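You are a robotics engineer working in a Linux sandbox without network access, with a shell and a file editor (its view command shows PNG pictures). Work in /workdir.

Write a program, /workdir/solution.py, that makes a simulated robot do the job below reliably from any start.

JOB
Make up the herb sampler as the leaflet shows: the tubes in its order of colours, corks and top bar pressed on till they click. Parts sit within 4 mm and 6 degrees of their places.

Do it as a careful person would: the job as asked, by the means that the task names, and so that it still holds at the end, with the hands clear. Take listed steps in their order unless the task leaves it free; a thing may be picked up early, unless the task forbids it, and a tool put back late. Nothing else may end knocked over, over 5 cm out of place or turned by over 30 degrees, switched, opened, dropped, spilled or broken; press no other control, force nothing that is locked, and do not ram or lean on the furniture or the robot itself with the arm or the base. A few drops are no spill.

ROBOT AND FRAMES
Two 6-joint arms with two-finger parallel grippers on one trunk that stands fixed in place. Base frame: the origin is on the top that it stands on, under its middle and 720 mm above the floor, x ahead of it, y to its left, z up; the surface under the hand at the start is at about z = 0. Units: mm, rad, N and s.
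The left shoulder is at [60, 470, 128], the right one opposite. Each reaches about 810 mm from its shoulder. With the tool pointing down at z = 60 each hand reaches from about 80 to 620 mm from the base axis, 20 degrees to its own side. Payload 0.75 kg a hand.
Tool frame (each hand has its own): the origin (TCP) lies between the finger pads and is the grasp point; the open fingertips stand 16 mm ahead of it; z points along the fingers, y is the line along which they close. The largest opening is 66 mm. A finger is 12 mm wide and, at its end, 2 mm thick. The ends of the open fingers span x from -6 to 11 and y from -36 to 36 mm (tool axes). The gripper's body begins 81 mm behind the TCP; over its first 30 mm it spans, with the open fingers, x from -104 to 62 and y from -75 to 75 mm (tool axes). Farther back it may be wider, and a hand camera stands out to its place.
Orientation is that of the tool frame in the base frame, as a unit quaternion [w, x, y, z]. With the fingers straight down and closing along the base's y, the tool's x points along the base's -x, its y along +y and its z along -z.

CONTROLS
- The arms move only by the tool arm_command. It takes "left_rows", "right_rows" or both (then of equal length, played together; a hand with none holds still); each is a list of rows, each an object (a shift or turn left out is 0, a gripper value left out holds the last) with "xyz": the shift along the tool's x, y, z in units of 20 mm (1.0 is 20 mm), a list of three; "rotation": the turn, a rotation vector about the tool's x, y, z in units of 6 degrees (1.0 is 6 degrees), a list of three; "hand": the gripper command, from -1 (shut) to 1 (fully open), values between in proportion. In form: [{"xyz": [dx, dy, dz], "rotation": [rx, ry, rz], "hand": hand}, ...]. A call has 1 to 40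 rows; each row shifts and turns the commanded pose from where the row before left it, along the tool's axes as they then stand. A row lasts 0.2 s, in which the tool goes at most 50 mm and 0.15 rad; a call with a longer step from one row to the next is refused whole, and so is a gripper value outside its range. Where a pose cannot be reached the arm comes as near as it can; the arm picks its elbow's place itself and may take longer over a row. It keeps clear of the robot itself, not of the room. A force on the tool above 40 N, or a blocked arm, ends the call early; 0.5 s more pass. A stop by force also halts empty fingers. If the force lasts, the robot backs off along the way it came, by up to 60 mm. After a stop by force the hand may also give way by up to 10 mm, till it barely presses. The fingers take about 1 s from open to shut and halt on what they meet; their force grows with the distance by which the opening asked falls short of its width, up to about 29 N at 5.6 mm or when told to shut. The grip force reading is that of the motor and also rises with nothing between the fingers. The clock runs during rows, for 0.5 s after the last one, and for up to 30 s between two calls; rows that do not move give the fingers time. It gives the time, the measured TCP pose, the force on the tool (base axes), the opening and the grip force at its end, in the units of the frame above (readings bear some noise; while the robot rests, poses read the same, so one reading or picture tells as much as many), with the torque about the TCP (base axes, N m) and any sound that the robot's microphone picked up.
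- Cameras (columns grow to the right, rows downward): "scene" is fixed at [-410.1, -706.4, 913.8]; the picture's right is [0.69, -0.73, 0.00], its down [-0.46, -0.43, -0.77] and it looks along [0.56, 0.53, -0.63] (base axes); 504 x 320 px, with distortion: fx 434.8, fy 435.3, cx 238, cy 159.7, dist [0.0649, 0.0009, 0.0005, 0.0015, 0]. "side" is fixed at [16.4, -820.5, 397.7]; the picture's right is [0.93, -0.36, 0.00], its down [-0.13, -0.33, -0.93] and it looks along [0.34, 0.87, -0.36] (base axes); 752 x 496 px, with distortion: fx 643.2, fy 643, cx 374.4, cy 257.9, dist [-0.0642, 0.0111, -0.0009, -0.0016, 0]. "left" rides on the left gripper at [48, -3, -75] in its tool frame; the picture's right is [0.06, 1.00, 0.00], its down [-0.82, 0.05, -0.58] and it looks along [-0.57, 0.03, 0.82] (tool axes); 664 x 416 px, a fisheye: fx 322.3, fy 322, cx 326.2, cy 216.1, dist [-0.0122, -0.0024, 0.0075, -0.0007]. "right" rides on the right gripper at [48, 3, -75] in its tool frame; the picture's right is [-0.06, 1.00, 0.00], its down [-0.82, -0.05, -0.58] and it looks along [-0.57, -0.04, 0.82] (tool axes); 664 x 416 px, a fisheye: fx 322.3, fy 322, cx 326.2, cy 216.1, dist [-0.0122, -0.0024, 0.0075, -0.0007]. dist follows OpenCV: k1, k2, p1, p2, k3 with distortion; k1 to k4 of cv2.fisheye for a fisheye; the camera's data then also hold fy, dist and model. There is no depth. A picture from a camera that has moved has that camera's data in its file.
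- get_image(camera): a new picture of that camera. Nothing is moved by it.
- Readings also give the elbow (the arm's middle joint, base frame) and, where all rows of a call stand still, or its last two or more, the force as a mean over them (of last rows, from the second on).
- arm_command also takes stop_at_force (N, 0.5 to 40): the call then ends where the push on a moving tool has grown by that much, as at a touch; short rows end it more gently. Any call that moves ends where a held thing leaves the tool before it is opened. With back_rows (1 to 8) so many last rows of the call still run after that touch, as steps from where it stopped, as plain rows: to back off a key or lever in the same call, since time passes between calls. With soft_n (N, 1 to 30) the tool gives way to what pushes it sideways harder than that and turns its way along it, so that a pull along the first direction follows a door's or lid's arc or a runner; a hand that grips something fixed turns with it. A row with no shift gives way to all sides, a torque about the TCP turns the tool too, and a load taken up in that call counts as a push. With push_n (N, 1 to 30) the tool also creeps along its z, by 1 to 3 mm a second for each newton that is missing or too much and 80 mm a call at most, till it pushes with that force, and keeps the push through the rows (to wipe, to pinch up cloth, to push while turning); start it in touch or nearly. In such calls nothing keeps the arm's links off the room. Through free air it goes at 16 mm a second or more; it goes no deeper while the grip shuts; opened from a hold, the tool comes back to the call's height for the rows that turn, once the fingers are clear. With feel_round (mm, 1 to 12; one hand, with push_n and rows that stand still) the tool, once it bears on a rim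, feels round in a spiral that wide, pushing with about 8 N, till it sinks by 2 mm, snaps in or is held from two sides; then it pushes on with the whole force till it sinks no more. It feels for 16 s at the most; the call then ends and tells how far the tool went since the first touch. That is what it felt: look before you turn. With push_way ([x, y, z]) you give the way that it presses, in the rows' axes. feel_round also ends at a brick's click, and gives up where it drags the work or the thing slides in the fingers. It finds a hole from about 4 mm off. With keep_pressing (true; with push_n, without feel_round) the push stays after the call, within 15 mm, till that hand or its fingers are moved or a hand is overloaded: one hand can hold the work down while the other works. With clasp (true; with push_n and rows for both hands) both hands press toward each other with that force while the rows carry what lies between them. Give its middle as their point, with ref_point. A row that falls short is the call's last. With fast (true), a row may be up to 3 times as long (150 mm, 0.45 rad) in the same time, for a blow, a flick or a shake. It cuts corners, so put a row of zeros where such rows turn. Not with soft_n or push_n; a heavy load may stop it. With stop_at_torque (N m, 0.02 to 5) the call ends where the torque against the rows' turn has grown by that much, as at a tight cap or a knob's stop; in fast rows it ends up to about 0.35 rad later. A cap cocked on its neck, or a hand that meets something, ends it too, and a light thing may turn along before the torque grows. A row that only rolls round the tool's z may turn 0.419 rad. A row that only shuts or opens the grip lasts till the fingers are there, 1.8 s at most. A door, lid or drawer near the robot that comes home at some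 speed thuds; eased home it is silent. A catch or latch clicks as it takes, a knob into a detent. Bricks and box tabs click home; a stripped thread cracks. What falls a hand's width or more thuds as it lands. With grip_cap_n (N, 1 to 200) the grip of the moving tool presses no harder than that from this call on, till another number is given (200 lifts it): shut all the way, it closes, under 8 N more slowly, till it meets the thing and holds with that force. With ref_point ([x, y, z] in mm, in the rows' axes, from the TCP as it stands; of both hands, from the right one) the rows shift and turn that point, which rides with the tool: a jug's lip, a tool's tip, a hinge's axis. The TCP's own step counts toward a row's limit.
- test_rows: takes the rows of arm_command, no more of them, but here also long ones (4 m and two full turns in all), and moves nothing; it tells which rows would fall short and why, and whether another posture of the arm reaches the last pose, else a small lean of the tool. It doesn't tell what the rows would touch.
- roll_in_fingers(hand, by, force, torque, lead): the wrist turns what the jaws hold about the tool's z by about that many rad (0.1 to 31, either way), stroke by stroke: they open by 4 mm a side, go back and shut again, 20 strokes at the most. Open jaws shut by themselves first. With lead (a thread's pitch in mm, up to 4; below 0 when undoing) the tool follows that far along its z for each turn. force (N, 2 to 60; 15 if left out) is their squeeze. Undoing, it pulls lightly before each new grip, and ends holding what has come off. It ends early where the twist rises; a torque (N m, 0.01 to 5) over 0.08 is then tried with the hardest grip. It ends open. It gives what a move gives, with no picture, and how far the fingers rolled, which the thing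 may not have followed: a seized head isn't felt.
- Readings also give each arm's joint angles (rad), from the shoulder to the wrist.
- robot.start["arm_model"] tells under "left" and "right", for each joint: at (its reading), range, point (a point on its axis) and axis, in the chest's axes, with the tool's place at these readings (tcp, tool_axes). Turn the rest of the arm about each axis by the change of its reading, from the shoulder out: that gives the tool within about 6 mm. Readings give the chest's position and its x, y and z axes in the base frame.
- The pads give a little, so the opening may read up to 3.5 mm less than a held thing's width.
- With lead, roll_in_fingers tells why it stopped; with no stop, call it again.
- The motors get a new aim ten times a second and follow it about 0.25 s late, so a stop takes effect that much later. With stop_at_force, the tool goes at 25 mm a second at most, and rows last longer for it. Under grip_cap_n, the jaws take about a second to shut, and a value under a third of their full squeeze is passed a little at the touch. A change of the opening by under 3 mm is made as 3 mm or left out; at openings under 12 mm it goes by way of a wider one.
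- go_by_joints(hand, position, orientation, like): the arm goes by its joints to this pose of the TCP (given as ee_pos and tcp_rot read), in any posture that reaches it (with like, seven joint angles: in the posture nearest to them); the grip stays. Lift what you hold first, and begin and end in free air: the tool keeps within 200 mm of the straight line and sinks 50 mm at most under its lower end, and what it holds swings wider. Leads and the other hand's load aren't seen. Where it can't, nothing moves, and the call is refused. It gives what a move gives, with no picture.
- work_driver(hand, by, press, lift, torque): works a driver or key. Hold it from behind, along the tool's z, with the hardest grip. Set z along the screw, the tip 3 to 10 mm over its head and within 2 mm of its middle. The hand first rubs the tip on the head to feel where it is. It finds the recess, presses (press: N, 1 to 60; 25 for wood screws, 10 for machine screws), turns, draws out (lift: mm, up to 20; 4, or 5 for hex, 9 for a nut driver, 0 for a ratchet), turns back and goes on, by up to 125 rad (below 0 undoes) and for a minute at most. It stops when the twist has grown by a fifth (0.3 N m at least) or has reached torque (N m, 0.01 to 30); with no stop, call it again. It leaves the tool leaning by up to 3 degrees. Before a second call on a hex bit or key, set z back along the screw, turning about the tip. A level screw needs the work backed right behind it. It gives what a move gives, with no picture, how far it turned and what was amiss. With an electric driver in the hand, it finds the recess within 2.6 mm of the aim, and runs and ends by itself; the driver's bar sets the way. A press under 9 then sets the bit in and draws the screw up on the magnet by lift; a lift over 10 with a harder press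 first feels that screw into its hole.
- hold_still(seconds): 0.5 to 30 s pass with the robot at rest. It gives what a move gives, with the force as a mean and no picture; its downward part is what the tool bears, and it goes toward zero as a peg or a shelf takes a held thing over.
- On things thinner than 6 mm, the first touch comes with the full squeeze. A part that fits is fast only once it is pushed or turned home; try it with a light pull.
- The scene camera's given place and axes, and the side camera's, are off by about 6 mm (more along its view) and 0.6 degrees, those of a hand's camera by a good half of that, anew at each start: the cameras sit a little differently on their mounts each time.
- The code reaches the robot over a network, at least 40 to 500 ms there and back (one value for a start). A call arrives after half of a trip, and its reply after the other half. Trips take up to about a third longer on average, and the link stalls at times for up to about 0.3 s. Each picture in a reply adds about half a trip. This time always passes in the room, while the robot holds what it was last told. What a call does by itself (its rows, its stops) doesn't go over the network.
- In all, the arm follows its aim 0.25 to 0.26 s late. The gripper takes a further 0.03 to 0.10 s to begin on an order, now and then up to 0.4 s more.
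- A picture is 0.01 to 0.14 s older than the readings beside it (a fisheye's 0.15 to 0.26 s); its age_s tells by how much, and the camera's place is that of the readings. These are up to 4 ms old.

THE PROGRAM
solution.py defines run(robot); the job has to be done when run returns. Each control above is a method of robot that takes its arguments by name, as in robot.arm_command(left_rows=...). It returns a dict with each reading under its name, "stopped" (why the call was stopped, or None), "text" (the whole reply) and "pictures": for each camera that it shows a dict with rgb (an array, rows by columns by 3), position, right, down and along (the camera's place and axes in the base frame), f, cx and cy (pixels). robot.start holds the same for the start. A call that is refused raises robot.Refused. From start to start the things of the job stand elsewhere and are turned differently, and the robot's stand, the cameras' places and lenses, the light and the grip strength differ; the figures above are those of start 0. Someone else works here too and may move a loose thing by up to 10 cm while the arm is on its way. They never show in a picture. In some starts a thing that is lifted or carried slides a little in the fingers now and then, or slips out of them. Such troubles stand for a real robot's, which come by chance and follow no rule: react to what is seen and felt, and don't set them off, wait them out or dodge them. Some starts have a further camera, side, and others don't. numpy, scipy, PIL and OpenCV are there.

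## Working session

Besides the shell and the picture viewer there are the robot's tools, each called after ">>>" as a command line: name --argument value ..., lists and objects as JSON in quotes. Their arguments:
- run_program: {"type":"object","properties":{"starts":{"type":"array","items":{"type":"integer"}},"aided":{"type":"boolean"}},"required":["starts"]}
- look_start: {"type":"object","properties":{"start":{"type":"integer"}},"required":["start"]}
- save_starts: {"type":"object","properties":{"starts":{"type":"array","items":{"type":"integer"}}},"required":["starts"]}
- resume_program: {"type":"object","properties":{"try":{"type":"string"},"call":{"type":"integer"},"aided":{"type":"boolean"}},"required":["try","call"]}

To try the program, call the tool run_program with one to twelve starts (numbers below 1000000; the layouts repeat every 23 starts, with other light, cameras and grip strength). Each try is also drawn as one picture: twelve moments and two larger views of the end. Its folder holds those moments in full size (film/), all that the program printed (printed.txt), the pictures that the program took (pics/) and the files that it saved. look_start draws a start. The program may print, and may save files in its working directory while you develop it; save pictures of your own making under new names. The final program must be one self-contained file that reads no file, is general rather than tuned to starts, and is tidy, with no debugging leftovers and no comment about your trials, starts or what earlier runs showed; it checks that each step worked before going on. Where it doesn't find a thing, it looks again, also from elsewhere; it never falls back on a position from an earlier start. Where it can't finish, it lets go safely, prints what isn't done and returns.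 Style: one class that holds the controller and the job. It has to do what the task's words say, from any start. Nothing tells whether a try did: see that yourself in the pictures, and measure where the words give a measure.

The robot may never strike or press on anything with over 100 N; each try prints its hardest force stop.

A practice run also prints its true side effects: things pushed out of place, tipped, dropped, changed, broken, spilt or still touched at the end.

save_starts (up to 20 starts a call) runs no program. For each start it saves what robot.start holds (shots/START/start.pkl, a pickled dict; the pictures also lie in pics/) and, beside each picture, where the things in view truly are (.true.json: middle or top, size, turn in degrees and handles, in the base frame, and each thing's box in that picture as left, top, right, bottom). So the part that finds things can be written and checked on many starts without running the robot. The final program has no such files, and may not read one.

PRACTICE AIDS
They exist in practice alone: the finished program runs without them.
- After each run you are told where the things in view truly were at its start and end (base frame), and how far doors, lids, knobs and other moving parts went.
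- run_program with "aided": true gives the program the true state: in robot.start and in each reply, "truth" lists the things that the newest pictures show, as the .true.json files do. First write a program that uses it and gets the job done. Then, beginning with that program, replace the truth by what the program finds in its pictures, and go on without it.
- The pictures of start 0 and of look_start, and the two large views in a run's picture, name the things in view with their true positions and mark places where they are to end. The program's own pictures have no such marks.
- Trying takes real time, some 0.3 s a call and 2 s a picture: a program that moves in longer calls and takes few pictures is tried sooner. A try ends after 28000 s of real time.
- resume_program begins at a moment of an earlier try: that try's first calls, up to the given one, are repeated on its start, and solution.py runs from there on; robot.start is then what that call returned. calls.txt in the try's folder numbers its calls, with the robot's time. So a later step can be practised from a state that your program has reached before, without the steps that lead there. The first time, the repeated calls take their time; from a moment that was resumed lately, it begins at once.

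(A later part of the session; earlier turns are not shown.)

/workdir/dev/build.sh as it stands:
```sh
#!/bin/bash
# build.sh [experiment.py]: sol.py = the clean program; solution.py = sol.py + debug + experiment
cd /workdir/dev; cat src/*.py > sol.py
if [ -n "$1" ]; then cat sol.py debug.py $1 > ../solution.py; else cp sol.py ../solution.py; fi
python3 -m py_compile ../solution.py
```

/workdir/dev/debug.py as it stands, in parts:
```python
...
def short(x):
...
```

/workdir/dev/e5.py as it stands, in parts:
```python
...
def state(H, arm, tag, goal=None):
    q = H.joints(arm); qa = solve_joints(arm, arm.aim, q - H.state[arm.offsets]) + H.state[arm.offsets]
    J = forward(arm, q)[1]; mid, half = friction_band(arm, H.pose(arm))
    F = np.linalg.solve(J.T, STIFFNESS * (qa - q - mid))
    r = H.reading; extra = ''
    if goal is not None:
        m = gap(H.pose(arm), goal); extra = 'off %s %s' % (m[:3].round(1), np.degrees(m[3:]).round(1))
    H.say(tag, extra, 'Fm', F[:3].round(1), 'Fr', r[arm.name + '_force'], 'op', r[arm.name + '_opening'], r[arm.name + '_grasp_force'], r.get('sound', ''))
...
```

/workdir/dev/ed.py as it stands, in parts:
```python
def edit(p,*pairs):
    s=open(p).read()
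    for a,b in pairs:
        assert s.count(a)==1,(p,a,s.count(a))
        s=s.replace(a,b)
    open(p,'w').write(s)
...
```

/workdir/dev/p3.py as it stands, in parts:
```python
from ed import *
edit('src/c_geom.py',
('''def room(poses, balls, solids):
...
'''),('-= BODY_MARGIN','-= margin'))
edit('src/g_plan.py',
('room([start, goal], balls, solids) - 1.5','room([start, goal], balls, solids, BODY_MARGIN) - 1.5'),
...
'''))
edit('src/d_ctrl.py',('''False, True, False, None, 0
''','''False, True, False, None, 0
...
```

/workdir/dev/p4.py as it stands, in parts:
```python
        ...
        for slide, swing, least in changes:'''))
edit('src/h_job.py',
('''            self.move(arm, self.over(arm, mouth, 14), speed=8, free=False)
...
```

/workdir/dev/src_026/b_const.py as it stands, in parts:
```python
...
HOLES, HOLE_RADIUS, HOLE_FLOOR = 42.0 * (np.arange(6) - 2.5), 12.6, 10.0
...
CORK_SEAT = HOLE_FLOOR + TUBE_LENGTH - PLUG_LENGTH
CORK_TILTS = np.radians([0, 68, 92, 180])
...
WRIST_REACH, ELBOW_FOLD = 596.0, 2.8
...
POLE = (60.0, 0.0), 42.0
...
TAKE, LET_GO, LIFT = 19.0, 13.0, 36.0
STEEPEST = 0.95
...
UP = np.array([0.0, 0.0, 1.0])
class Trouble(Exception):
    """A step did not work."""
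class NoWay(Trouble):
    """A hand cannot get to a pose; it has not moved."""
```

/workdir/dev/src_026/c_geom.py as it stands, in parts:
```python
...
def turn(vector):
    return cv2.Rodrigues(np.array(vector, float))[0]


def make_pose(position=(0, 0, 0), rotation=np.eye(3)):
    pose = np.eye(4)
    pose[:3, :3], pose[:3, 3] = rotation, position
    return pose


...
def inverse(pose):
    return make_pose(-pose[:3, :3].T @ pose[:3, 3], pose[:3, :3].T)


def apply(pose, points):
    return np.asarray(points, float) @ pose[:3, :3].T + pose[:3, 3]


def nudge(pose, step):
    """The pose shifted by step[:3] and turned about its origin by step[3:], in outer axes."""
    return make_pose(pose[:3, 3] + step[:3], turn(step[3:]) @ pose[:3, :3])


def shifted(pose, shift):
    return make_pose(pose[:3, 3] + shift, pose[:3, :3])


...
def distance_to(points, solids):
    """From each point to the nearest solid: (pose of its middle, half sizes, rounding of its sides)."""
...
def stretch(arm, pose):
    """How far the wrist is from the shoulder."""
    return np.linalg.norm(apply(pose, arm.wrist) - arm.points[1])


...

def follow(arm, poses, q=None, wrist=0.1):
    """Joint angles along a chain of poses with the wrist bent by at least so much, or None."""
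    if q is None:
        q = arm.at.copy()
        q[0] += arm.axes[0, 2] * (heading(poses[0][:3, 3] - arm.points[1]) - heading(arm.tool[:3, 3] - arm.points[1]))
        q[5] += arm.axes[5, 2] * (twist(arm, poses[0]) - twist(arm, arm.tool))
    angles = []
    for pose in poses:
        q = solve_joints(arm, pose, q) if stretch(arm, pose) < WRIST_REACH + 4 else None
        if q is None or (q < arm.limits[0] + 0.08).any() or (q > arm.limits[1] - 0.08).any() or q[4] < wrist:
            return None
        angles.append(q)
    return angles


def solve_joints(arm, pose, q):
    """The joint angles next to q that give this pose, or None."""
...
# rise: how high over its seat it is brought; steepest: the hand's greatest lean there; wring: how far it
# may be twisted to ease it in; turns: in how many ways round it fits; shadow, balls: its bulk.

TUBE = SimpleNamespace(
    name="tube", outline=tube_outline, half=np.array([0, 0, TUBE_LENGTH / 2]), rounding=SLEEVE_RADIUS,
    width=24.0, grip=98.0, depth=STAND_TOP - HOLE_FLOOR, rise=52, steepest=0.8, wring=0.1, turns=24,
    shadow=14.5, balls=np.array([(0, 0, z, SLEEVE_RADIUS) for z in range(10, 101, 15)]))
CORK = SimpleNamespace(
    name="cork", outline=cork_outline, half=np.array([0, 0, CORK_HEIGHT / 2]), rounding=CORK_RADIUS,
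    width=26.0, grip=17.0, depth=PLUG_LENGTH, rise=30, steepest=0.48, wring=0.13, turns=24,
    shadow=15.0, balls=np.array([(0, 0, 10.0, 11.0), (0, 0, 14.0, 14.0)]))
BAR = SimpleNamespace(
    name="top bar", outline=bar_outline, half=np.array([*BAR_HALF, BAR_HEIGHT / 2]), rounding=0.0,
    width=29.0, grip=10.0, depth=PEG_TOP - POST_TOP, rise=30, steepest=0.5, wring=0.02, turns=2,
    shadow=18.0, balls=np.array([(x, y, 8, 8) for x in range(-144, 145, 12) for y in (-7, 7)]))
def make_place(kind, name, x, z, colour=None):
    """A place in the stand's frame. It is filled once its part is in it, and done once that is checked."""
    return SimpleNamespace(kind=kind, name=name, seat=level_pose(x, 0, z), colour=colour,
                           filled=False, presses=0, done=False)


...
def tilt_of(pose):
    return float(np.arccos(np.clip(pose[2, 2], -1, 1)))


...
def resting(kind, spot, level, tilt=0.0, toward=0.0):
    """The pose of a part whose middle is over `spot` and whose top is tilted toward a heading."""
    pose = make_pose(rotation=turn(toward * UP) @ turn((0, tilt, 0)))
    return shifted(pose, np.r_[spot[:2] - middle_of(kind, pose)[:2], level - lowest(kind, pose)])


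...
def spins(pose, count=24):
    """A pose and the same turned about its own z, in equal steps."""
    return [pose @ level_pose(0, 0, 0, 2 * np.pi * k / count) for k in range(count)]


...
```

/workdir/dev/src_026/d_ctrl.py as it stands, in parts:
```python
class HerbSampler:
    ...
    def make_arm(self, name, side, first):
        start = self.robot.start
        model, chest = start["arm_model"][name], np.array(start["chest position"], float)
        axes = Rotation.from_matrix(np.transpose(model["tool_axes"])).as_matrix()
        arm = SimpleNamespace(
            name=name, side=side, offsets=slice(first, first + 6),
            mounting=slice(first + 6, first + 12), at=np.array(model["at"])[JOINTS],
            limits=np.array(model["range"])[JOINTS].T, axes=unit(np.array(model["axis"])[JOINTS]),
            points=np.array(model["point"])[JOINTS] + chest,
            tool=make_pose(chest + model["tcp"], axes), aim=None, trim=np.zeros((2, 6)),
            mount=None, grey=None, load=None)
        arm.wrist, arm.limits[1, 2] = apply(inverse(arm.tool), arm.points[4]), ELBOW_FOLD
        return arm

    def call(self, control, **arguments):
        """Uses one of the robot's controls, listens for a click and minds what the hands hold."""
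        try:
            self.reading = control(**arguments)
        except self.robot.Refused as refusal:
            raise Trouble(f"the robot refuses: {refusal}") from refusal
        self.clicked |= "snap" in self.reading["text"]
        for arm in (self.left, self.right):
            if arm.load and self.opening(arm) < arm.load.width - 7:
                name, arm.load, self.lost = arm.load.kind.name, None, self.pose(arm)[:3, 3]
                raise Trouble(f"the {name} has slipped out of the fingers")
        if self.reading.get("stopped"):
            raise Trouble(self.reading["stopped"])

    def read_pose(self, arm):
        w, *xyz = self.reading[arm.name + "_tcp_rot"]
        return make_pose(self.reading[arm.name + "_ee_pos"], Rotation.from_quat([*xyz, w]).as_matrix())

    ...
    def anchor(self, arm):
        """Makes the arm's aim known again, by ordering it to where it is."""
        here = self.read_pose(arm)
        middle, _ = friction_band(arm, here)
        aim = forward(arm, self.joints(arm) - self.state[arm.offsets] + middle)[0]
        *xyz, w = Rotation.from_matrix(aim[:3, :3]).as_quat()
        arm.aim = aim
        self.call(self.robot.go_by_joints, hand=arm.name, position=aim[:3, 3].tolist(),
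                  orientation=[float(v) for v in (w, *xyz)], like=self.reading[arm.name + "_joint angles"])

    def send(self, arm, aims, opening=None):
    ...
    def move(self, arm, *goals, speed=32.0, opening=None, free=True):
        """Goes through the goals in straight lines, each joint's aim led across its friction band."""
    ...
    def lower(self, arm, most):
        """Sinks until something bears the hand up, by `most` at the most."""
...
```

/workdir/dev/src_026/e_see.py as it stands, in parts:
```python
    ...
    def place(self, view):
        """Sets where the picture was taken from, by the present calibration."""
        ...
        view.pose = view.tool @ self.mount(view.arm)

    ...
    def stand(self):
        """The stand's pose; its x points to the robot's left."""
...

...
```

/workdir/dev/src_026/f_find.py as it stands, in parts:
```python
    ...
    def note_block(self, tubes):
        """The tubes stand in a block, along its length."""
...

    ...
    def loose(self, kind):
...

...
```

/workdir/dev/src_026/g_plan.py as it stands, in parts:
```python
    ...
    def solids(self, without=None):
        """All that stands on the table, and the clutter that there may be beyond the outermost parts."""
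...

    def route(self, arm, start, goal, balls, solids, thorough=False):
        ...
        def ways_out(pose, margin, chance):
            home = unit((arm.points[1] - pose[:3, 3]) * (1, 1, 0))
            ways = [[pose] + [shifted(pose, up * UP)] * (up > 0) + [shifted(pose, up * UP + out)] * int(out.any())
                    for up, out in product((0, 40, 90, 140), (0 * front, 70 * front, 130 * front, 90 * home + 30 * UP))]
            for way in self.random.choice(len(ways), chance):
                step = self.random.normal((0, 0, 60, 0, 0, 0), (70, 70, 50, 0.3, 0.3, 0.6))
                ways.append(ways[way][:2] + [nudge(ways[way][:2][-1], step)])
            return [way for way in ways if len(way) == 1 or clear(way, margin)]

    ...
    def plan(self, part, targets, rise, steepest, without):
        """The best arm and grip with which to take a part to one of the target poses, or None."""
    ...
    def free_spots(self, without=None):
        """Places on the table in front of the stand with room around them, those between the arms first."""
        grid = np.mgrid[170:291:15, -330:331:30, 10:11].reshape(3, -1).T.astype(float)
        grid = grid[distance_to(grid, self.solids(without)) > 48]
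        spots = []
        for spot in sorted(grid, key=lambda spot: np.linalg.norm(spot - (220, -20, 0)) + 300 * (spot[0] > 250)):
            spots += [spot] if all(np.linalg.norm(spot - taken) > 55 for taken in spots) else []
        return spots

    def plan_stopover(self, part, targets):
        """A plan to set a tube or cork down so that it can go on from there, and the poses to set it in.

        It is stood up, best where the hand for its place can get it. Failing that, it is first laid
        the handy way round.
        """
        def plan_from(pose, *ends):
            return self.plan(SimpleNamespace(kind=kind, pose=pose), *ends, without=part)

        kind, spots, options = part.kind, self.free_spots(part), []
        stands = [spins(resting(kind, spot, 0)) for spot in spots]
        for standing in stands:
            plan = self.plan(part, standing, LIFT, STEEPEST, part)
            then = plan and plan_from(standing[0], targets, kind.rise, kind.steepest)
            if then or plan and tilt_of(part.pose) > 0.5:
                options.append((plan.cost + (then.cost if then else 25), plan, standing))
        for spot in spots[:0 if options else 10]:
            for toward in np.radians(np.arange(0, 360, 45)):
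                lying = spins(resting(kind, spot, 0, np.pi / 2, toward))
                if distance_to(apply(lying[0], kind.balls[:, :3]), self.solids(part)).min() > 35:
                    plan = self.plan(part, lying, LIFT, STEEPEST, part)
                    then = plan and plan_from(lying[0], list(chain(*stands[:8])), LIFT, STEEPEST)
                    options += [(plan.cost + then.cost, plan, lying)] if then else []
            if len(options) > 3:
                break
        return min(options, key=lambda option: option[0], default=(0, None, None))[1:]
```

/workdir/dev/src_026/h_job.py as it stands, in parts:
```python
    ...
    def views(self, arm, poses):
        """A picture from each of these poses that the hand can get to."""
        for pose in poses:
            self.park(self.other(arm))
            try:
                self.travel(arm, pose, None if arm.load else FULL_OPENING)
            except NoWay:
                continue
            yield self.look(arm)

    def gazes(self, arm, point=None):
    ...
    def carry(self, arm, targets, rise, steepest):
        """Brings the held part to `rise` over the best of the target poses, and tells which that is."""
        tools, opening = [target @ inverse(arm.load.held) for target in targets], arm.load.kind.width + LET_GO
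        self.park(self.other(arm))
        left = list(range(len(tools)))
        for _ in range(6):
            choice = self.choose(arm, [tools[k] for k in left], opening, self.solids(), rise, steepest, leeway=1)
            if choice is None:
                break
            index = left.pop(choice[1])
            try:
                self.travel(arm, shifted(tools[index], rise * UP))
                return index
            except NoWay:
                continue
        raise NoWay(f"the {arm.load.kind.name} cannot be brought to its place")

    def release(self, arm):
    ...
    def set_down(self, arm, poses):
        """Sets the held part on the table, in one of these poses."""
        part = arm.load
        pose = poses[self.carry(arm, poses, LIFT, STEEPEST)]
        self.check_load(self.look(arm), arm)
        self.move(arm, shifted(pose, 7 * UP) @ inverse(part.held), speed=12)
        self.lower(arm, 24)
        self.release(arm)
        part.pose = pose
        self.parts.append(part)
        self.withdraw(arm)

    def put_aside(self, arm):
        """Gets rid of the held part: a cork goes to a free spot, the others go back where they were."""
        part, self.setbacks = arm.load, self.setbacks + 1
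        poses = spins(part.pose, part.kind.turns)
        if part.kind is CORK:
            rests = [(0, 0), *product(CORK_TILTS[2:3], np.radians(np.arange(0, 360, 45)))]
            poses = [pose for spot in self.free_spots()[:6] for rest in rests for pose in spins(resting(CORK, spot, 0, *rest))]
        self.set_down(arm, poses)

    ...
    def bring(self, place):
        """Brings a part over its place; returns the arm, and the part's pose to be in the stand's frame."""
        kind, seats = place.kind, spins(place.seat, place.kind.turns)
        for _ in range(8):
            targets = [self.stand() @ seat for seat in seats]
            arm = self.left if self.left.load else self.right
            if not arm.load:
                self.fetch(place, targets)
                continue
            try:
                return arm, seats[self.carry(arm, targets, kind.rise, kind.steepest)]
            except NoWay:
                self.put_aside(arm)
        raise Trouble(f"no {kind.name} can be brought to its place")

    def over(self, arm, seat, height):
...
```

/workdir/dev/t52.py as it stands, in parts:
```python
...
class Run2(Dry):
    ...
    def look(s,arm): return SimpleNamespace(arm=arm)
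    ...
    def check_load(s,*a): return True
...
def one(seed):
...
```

```bash
cd /workdir/dev; cat ed.py | head -20; cat > p70.py <<'E'
from ed import *
edit('src/c_geom.py',
('''def follow(arm, poses, q=None, wrist=0.1):
    """Joint angles along a chain of poses with the wrist bent by at least so much, or None."""
''','''def follow(arm, poses, q=None, reserve=0.1):
    """Joint angles along a chain of poses, or None.

    The reserve keeps the wrist bent by so much, and the forearm clear of the pole between the arms.
    """
'''),
('''        q = solve_joints(arm, pose, q) if stretch(arm, pose) < WRIST_REACH + 4 else None
        if q is None or (q < arm.limits[0] + 0.08).any() or (q > arm.limits[1] - 0.08).any() or q[4] < wrist:
            return None
''','''        x, y, _ = apply(pose, arm.wrist) - (*POLE[0], 0)
        if stretch(arm, pose) > WRIST_REACH + 4 or arm.side * y < 0 and x < 250 * reserve:
            return None
        q = solve_joints(arm, pose, q)
        if q is None or (q < arm.limits[0] + 0.08).any() or (q > arm.limits[1] - 0.08).any() or q[4] < reserve:
            return None
'''))
s=open('src/g_plan.py').read().replace('wrist=0.','reserve=0.');open('src/g_plan.py','w').write(s)
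edit('src/g_plan.py',
('''                ways.append(ways[way][:2] + [nudge(ways[way][:2][-1], step)])
''','''                corners = ways[way][:self.random.integers(1, 3)]
                ways.append(corners + [nudge(corners[-1], step)])
'''),
("lying = spins(resting(kind, spot, 0, np.pi / 2, toward))","lying = spins(resting(kind, spot, 0, kind.lies, toward))"))
edit('src/c_geom.py',
("    shadow=14.5, balls","    lies=np.pi / 2, shadow=14.5, balls"),
("    shadow=15.0, balls","    lies=CORK_TILTS[2], shadow=15.0, balls"),
("# may be twisted to ease it in; turns: in how many ways round it fits; shadow, balls: its bulk.",
 "# may be twisted to ease it in; turns: in how many ways round it fits; lies: its tilt on its side;\n# shadow, balls: its bulk."))
edit('src/d_ctrl.py',
('''            raise Trouble(f"the robot refuses: {refusal}") from refusal
''','''            raise NoWay(f"the robot refuses: {refusal}") from refusal
'''),
('''        for arm in (self.left, self.right):
            if arm.load and''','''        for arm in (self.left, self.right) if self.reading.get("stopped") else ():
            arm.aim = self.read_pose(arm)
        for arm in (self.left, self.right):
            if arm.load and'''),
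('''        arm.aim = aim
        self.call(self.robot.go_by_joints, hand=arm.name, position=aim[:3, 3].tolist(),
                  orientation=[float(v) for v in (w, *xyz)], like=self.reading[arm.name + "_joint angles"])
''','''        believed, arm.aim = arm.aim, aim
        try:
            self.call(self.robot.go_by_joints, hand=arm.name, position=aim[:3, 3].tolist(),
                      orientation=[float(v) for v in (w, *xyz)], like=self.reading[arm.name + "_joint angles"])
        except NoWay:
            arm.aim = believed
'''),
("aim=None, trim","trim"),
("        arm.wrist, arm.limits[1, 2] = apply(inverse(arm.tool), arm.points[4]), ELBOW_FOLD\n",
 "        arm.wrist, arm.limits[1, 2] = apply(inverse(arm.tool), arm.points[4]), ELBOW_FOLD\n        arm.aim = self.read_pose(arm)\n"))
edit('src/h_job.py',
('''        """Brings the held part to `rise` over the best of the target poses, and tells which that is."""''',
 '''        """Brings the held part to `rise` over the best of the target poses; which that is, or None."""'''),
('''                continue
        raise NoWay(f"the {arm.load.kind.name} cannot be brought to its place")
''','''                continue
        return None
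'''),
('''        """Sets the held part on the table, in one of these poses."""
        part = arm.load
        pose = poses[self.carry(arm, poses, LIFT, STEEPEST)]
        self.check_load(self.look(arm), arm)
        self.move(arm, shifted(pose, 7 * UP) @ inverse(part.held), speed=12)
        self.lower(arm, 24)
        self.release(arm)
        part.pose = pose
''','''        """Sets the held part on the table, in one of these poses. A cork may be a little tilted from it."""
        part = arm.load
        for tilt in (0, 0.1, -0.1) if part.kind is CORK else (0,):
            ends = [pose @ make_pose(rotation=turn((0, tilt, 0))) for pose in poses]
            index = self.carry(arm, ends, LIFT, STEEPEST)
            if index is not None:
                break
        else:
            raise NoWay(f"the {part.kind.name} cannot be set down")
        self.check_load(self.look(arm), arm)
        self.move(arm, shifted(ends[index], 7 * UP) @ inverse(part.held), speed=12)
        self.lower(arm, 24)
        self.release(arm)
        part.pose = poses[index]
'''),
("product(CORK_TILTS[2:3], np","product([CORK.lies], np"),
('''            try:
                return arm, seats[self.carry(arm, targets, kind.rise, kind.steepest)]
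            except NoWay:
                self.put_aside(arm)
''','''            index = self.carry(arm, targets, kind.rise, kind.steepest)
            if index is not None:
                return arm, seats[index]
            self.put_aside(arm)
'''))
E
python3 p70.py && ./build.sh none.py && time python3 t52.py
```

```text
def edit(p,*pairs):
    s=open(p).read()
    for a,b in pairs:
        assert s.count(a)==1,(p,a,s.count(a))
        s=s.replace(a,b)
    open(p,'w').write(s)
def between(p,a,b,new):
    s=open(p).read();i=s.index(a);j=s.index(b,i) if b else len(s);open(p,'w').write(s[:i]+new+s[j:])
0 15s coR-42!23 s
1 47s s s coR26!8 y coL50!29 s
2 50s s s coR26!8 y coL50!21 s
3 20s coR-22!11 s
4 104s coR50!24 s y coR50!21 s y coR50!21 s y coR50!21 s y <no cork can be brought to its place> coR50!21 s y coR50!21 s y coR50!21 s y coR50!21 s y <no cork can be brought to its place> FAILED
5 96s coR50!23 s coR18!4 y coR50!21 s coR10!3 y coR50!22 s coR-34!13 s
6 52s coR10!8 y coR50!21 s coR26!15 s s coR-22!16 s
7 18s coR50!12 s
8 24s s coR50!14 s
9 21s s s
10 40s coR26!1 y coL50!21 s
11 40s s coR-22!23 y coR50!22 s
12 47s coR18!5 y coR50!21 s coR-42!28 s
13 38s coR34!8 y coL50!28 s
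14 24s s s
15 28s coR50!22 s coR-22!11 s
16 36s coR10!0 y coR50!21 s
17 94s coR-10!8 y coL50!21 s coR10!3 y coL50!21 s coR34!12 y coL50!21 s
18 51s coR50!24 s s coR10!6 y coR50!21 s s
19 50s coR10!1 y coR50!22 s coR50!14 s
20 49s coR0!1 y coL50!21 s coR42!16 s toL18!24m4
21 47s coR-34!18 y coR50!21 s
22 26s coR-22!12 s coR-42!24 s
real	8m56.732s
user	16m34.293s
sys	0m1.359s
```

```bash
cd /workdir/dev; cat > t72.py <<'E'
from t52 import *
import sys
class R3(Run2):
    def take(s,part,plan):
        print('take',short(part),short(plan),flush=True);return super().take(part,plan)
    def set_down(s,arm,poses):
        print('  down',short(poses[0]),round(np.degrees(tilt_of(poses[0]))));super().set_down(arm,poses)
    def put(s,place):
        print('PUT',place.name,short(s.stand()@place.seat));s.n=getattr(s,'n',0)+1
        if s.n>int(sys.argv[2]): sys.exit()
        super().put(place)
import t52;t52.Run2=R3
H=R3(int(sys.argv[1]));print(short(H.stand()),np.degrees(H.state[26]),[short(p) for p in H.parts if p.kind is not TUBE],short(H.parts[0]))
print(one(int(sys.argv[1])))
E
timeout 100 python3 t72.py 4 9 | cut -c1-400 | tail -32
```

```text
[273.0, 48.0, 0.0] 57.00000000000001 ['cork([291.0, -264.0, 17.4] t0)', 'cork([320.0, -227.0, 17.4] t0)', 'cork([335.0, -158.0, 17.4] t0)', 'cork([349.0, -279.0, 17.4] t0)', 'cork([387.0, -157.0, 17.4] t0)', 'cork([417.0, -214.0, 14.0] t93)', 'top bar([472.0, -7.0, 8.0] t0)'] tube([385.0, 319.0, 61.0] t0)
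PUT t [215.8, -40.1, 10.0]
take tube([405.0, 373.0, 61.0] t0) plan(L [-16, 10, 0] c1)
PUT t [238.7, -4.8, 10.0]
take tube([348.0, 394.0, 61.0] t0) plan(L [-15, 10, 0] c0)
PUT t [261.6, 30.4, 10.0]
take tube([365.0, 264.0, 61.0] t0) plan(L [-34, 10, 0] c0)
PUT t [284.4, 65.6, 10.0]
take tube([328.0, 340.0, 61.0] t0) plan(L [-26, 10, 0] c1)
PUT t [307.3, 100.8, 10.0]
take tube([309.0, 285.0, 61.0] t0) plan(L [-37, 10, 0] c1)
PUT t [330.2, 136.1, 10.0]
take tube([385.0, 319.0, 61.0] t0) plan(L [-25, 10, 0] c2)
PUT c [261.6, 30.4, 109.0]
take cork([387.0, -157.0, 17.4] t0) plan(R [44, 10, 0] c6)
PUT c [238.7, -4.8, 109.0]
take cork([335.0, -158.0, 17.4] t0) plan(R [49, 10, 0] c5)
PUT c [215.8, -40.1, 109.0]
take cork([320.0, -227.0, 17.4] t0) plan(R [43, 10, 0] c5)
PUT c [284.4, 65.6, 109.0]
```

```bash
cd /workdir/dev; timeout 60 python3 t72.py 4 13 | cut -c1-200 | tail -n +20 | head -24
```

```text
PUT c [284.4, 65.6, 109.0]
take cork([291.0, -264.0, 17.4] t0) plan(R [42, 18, 0] c7)
PUT c [307.3, 100.8, 109.0]
take cork([349.0, -279.0, 17.4] t0) plan(R [93, 26, 0] c11)
PUT c [330.2, 136.1, 109.0]
take cork([417.0, -214.0, 14.0] t93) plan(R [315, 50, 0] c25)
  down [275.0, -270.0, 0.0] 0
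take cork([275.0, -270.0, 11.4] t0) plan(R [43, -42, 0] c21)
  down [223.1, -141.9, 14.2] 92
take cork([215.0, -150.0, 13.8] t92) plan(R [45, 50, 0] c21)
  down [275.0, -270.0, 0.0] 0
take cork([275.0, -270.0, 11.4] t0) plan(R [43, -42, 0] c21)
  down [223.1, -141.9, 14.2] 92
take cork([215.0, -150.0, 13.8] t92) plan(R [45, 50, 0] c21)
  down [275.0, -270.0, 0.0] 0
take cork([275.0, -270.0, 11.4] t0) plan(R [43, -42, 0] c21)
  down [223.1, -141.9, 14.2] 92
take cork([215.0, -150.0, 13.8] t92) plan(R [45, 50, 0] c21)
  down [275.0, -270.0, 0.0] 0
take cork([275.0, -270.0, 11.4] t0) plan(R [43, -42, 0] c21)
```

```bash
cd /workdir/dev; cat > t73.py <<'E'
from t52 import *
H=Run2(4,4);H.out=[]
H.note_block(H.loose(TUBE));H.parts=[p for p in H.parts if p.kind is BAR]
H.places=[make_place(TUBE,'t',x,HOLE_FLOOR) for x in HOLES]+[make_place(CORK,'c',x,CORK_SEAT) for x in HOLES]
for p in H.places[:-1]:p.filled=True
targets=[H.stand()@s for s in spins(H.places[-1].seat)]
part=SimpleNamespace(kind=CORK,pose=resting(CORK,np.array([275,-270,0.]),0));H.parts.append(part)
for spot in H.free_spots(part)+[np.array(s,float) for s in ((350,-30,10),(380,0,10),(350,-90,10),(185,120,10),(200,150,10),(230,150,10))]:
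    st=spins(resting(CORK,spot,0))
    print(spot[:2],short(H.plan(part,st,LIFT,STEEPEST,part)),short(H.plan(SimpleNamespace(kind=CORK,pose=st[0]),targets,30,.48,part)))
E
python3 t73.py
```

```text
[170.  60.] None plan(L [-90, 18, 0] c7)
[ 215. -150.] plan(R [58, 10, 0] c0) None
[200. 120.] None plan(L [-83, 10, 0] c6)
[ 215. -210.] plan(R [58, 10, 0] c0) None
[215. 180.] None plan(L [-62, 10, 0] c6)
[ 215. -270.] plan(R [58, 10, 0] c0) None
[215. 240.] None plan(L [-56, 10, 0] c6)
[215. 300.] None plan(L [-48, 10, 0] c6)
[290. -90.] plan(R [58, 10, 0] c1) None
[ 275. -150.] plan(R [58, 10, 0] c0) None
[ 275. -210.] plan(R [58, 10, 0] c0) None
[ 275. -270.] plan(R [58, 10, 0] c0) None
[350. -30.] plan(R [58, 10, 0] c0) plan(L [-60, 10, 0] c7)
[380.   0.] plan(R [58, 10, 0] c0) plan(L [-56, 10, 0] c6)
[350. -90.] plan(R [58, 10, 0] c0) plan(L [-63, 18, 0] c9)
[185. 120.] plan(R [58, 10, 0] c2) plan(L [-70, 10, 0] c6)
[200. 150.] plan(R [88, 26, 0] c17) plan(L [-66, 10, 0] c6)
[230. 150.] None plan(L [-62, 18, 0] c7)
```

```bash
cd /workdir/dev; cat > p71.py <<'E'
from ed import *
edit('src/g_plan.py',
('''        """Places on the table in front of the stand with room around them, those between the arms first."""
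        grid = np.mgrid[170:291:15, -330:331:30, 10:11].reshape(3, -1).T.astype(float)
        grid = grid[distance_to(grid, self.solids(without)) > 48]
        spots = []
        for spot in sorted(grid, key=lambda spot: np.linalg.norm(spot - (220, -20, 0)) + 300 * (spot[0] > 250)):
''','''        """Places on the table with room around them, those near the robot and between the arms first."""
        grid = np.mgrid[170:396:15, -330:331:30, 10:11].reshape(3, -1).T.astype(float)
        grid = grid[(distance_to(grid, self.solids(without)) > 48) & ((grid[:, 0] < 300) | (abs(grid[:, 1]) < 100))]
        ranks = np.linalg.norm(grid - (220, -20, 0), axis=1) + 300 * (grid[:, 0] > 250)
        spots = []
        for spot in grid[np.argsort(ranks + self.random.uniform(0, 30 * self.setbacks, len(grid)))]:
'''),
('''            if then or plan and tilt_of(part.pose) > 0.5:
                options.append((plan.cost + (then.cost if then else 25), plan, standing))
        for spot in spots[:0 if options else 10]:
''','''            if then or plan and not (upright and self.margin):
                options.append((plan.cost + (then.cost if then else 25), plan, standing))
            if then and options[-1][0] < 12:
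                break
        for spot in spots[:0 if options or upright else 10]:
'''),
("        kind, spots, options = part.kind, self.free_spots(part), []\n","        kind, upright, spots, options = part.kind, tilt_of(part.pose) < 0.5, self.free_spots(part), []\n"))
E
python3 p71.py && ./build.sh none.py && time python3 t52.py 4 5 17 12 20 1 104 127 150 173
```

```text
4 20s coR-42!26 s
5 108s coR50!23 s coR18!4 y coR50!21 s coR10!3 y coR50!22 s coR-34!13 s
17 104s coR-10!8 y coL50!21 s coR10!3 y coL50!21 s coR34!12 y coL50!21 s
12 51s coR18!5 y coR50!21 s coR-42!28 s
20 50s coR0!1 y coL50!21 s coR42!16 s toL18!24m4
1 43s s s coR26!8 y coL50!29 s
104 53s coR50!23 s coR18!5 y coR50!22 s
127 99s coR18!5 y coR50!21 s coR-22!8 y coR50!22 s
150 52s coR18!4 y coR50!21 s coR-42!26 s
173 81s coR10!4 y coR50!21 s coR10!5 y coR50!21 s
real	5m54.832s
user	10m50.017s
sys	0m1.502s
```

```bash
cd /workdir/dev; ./build.sh none.py; cp -r src src_027
```

```text
(no output)
```

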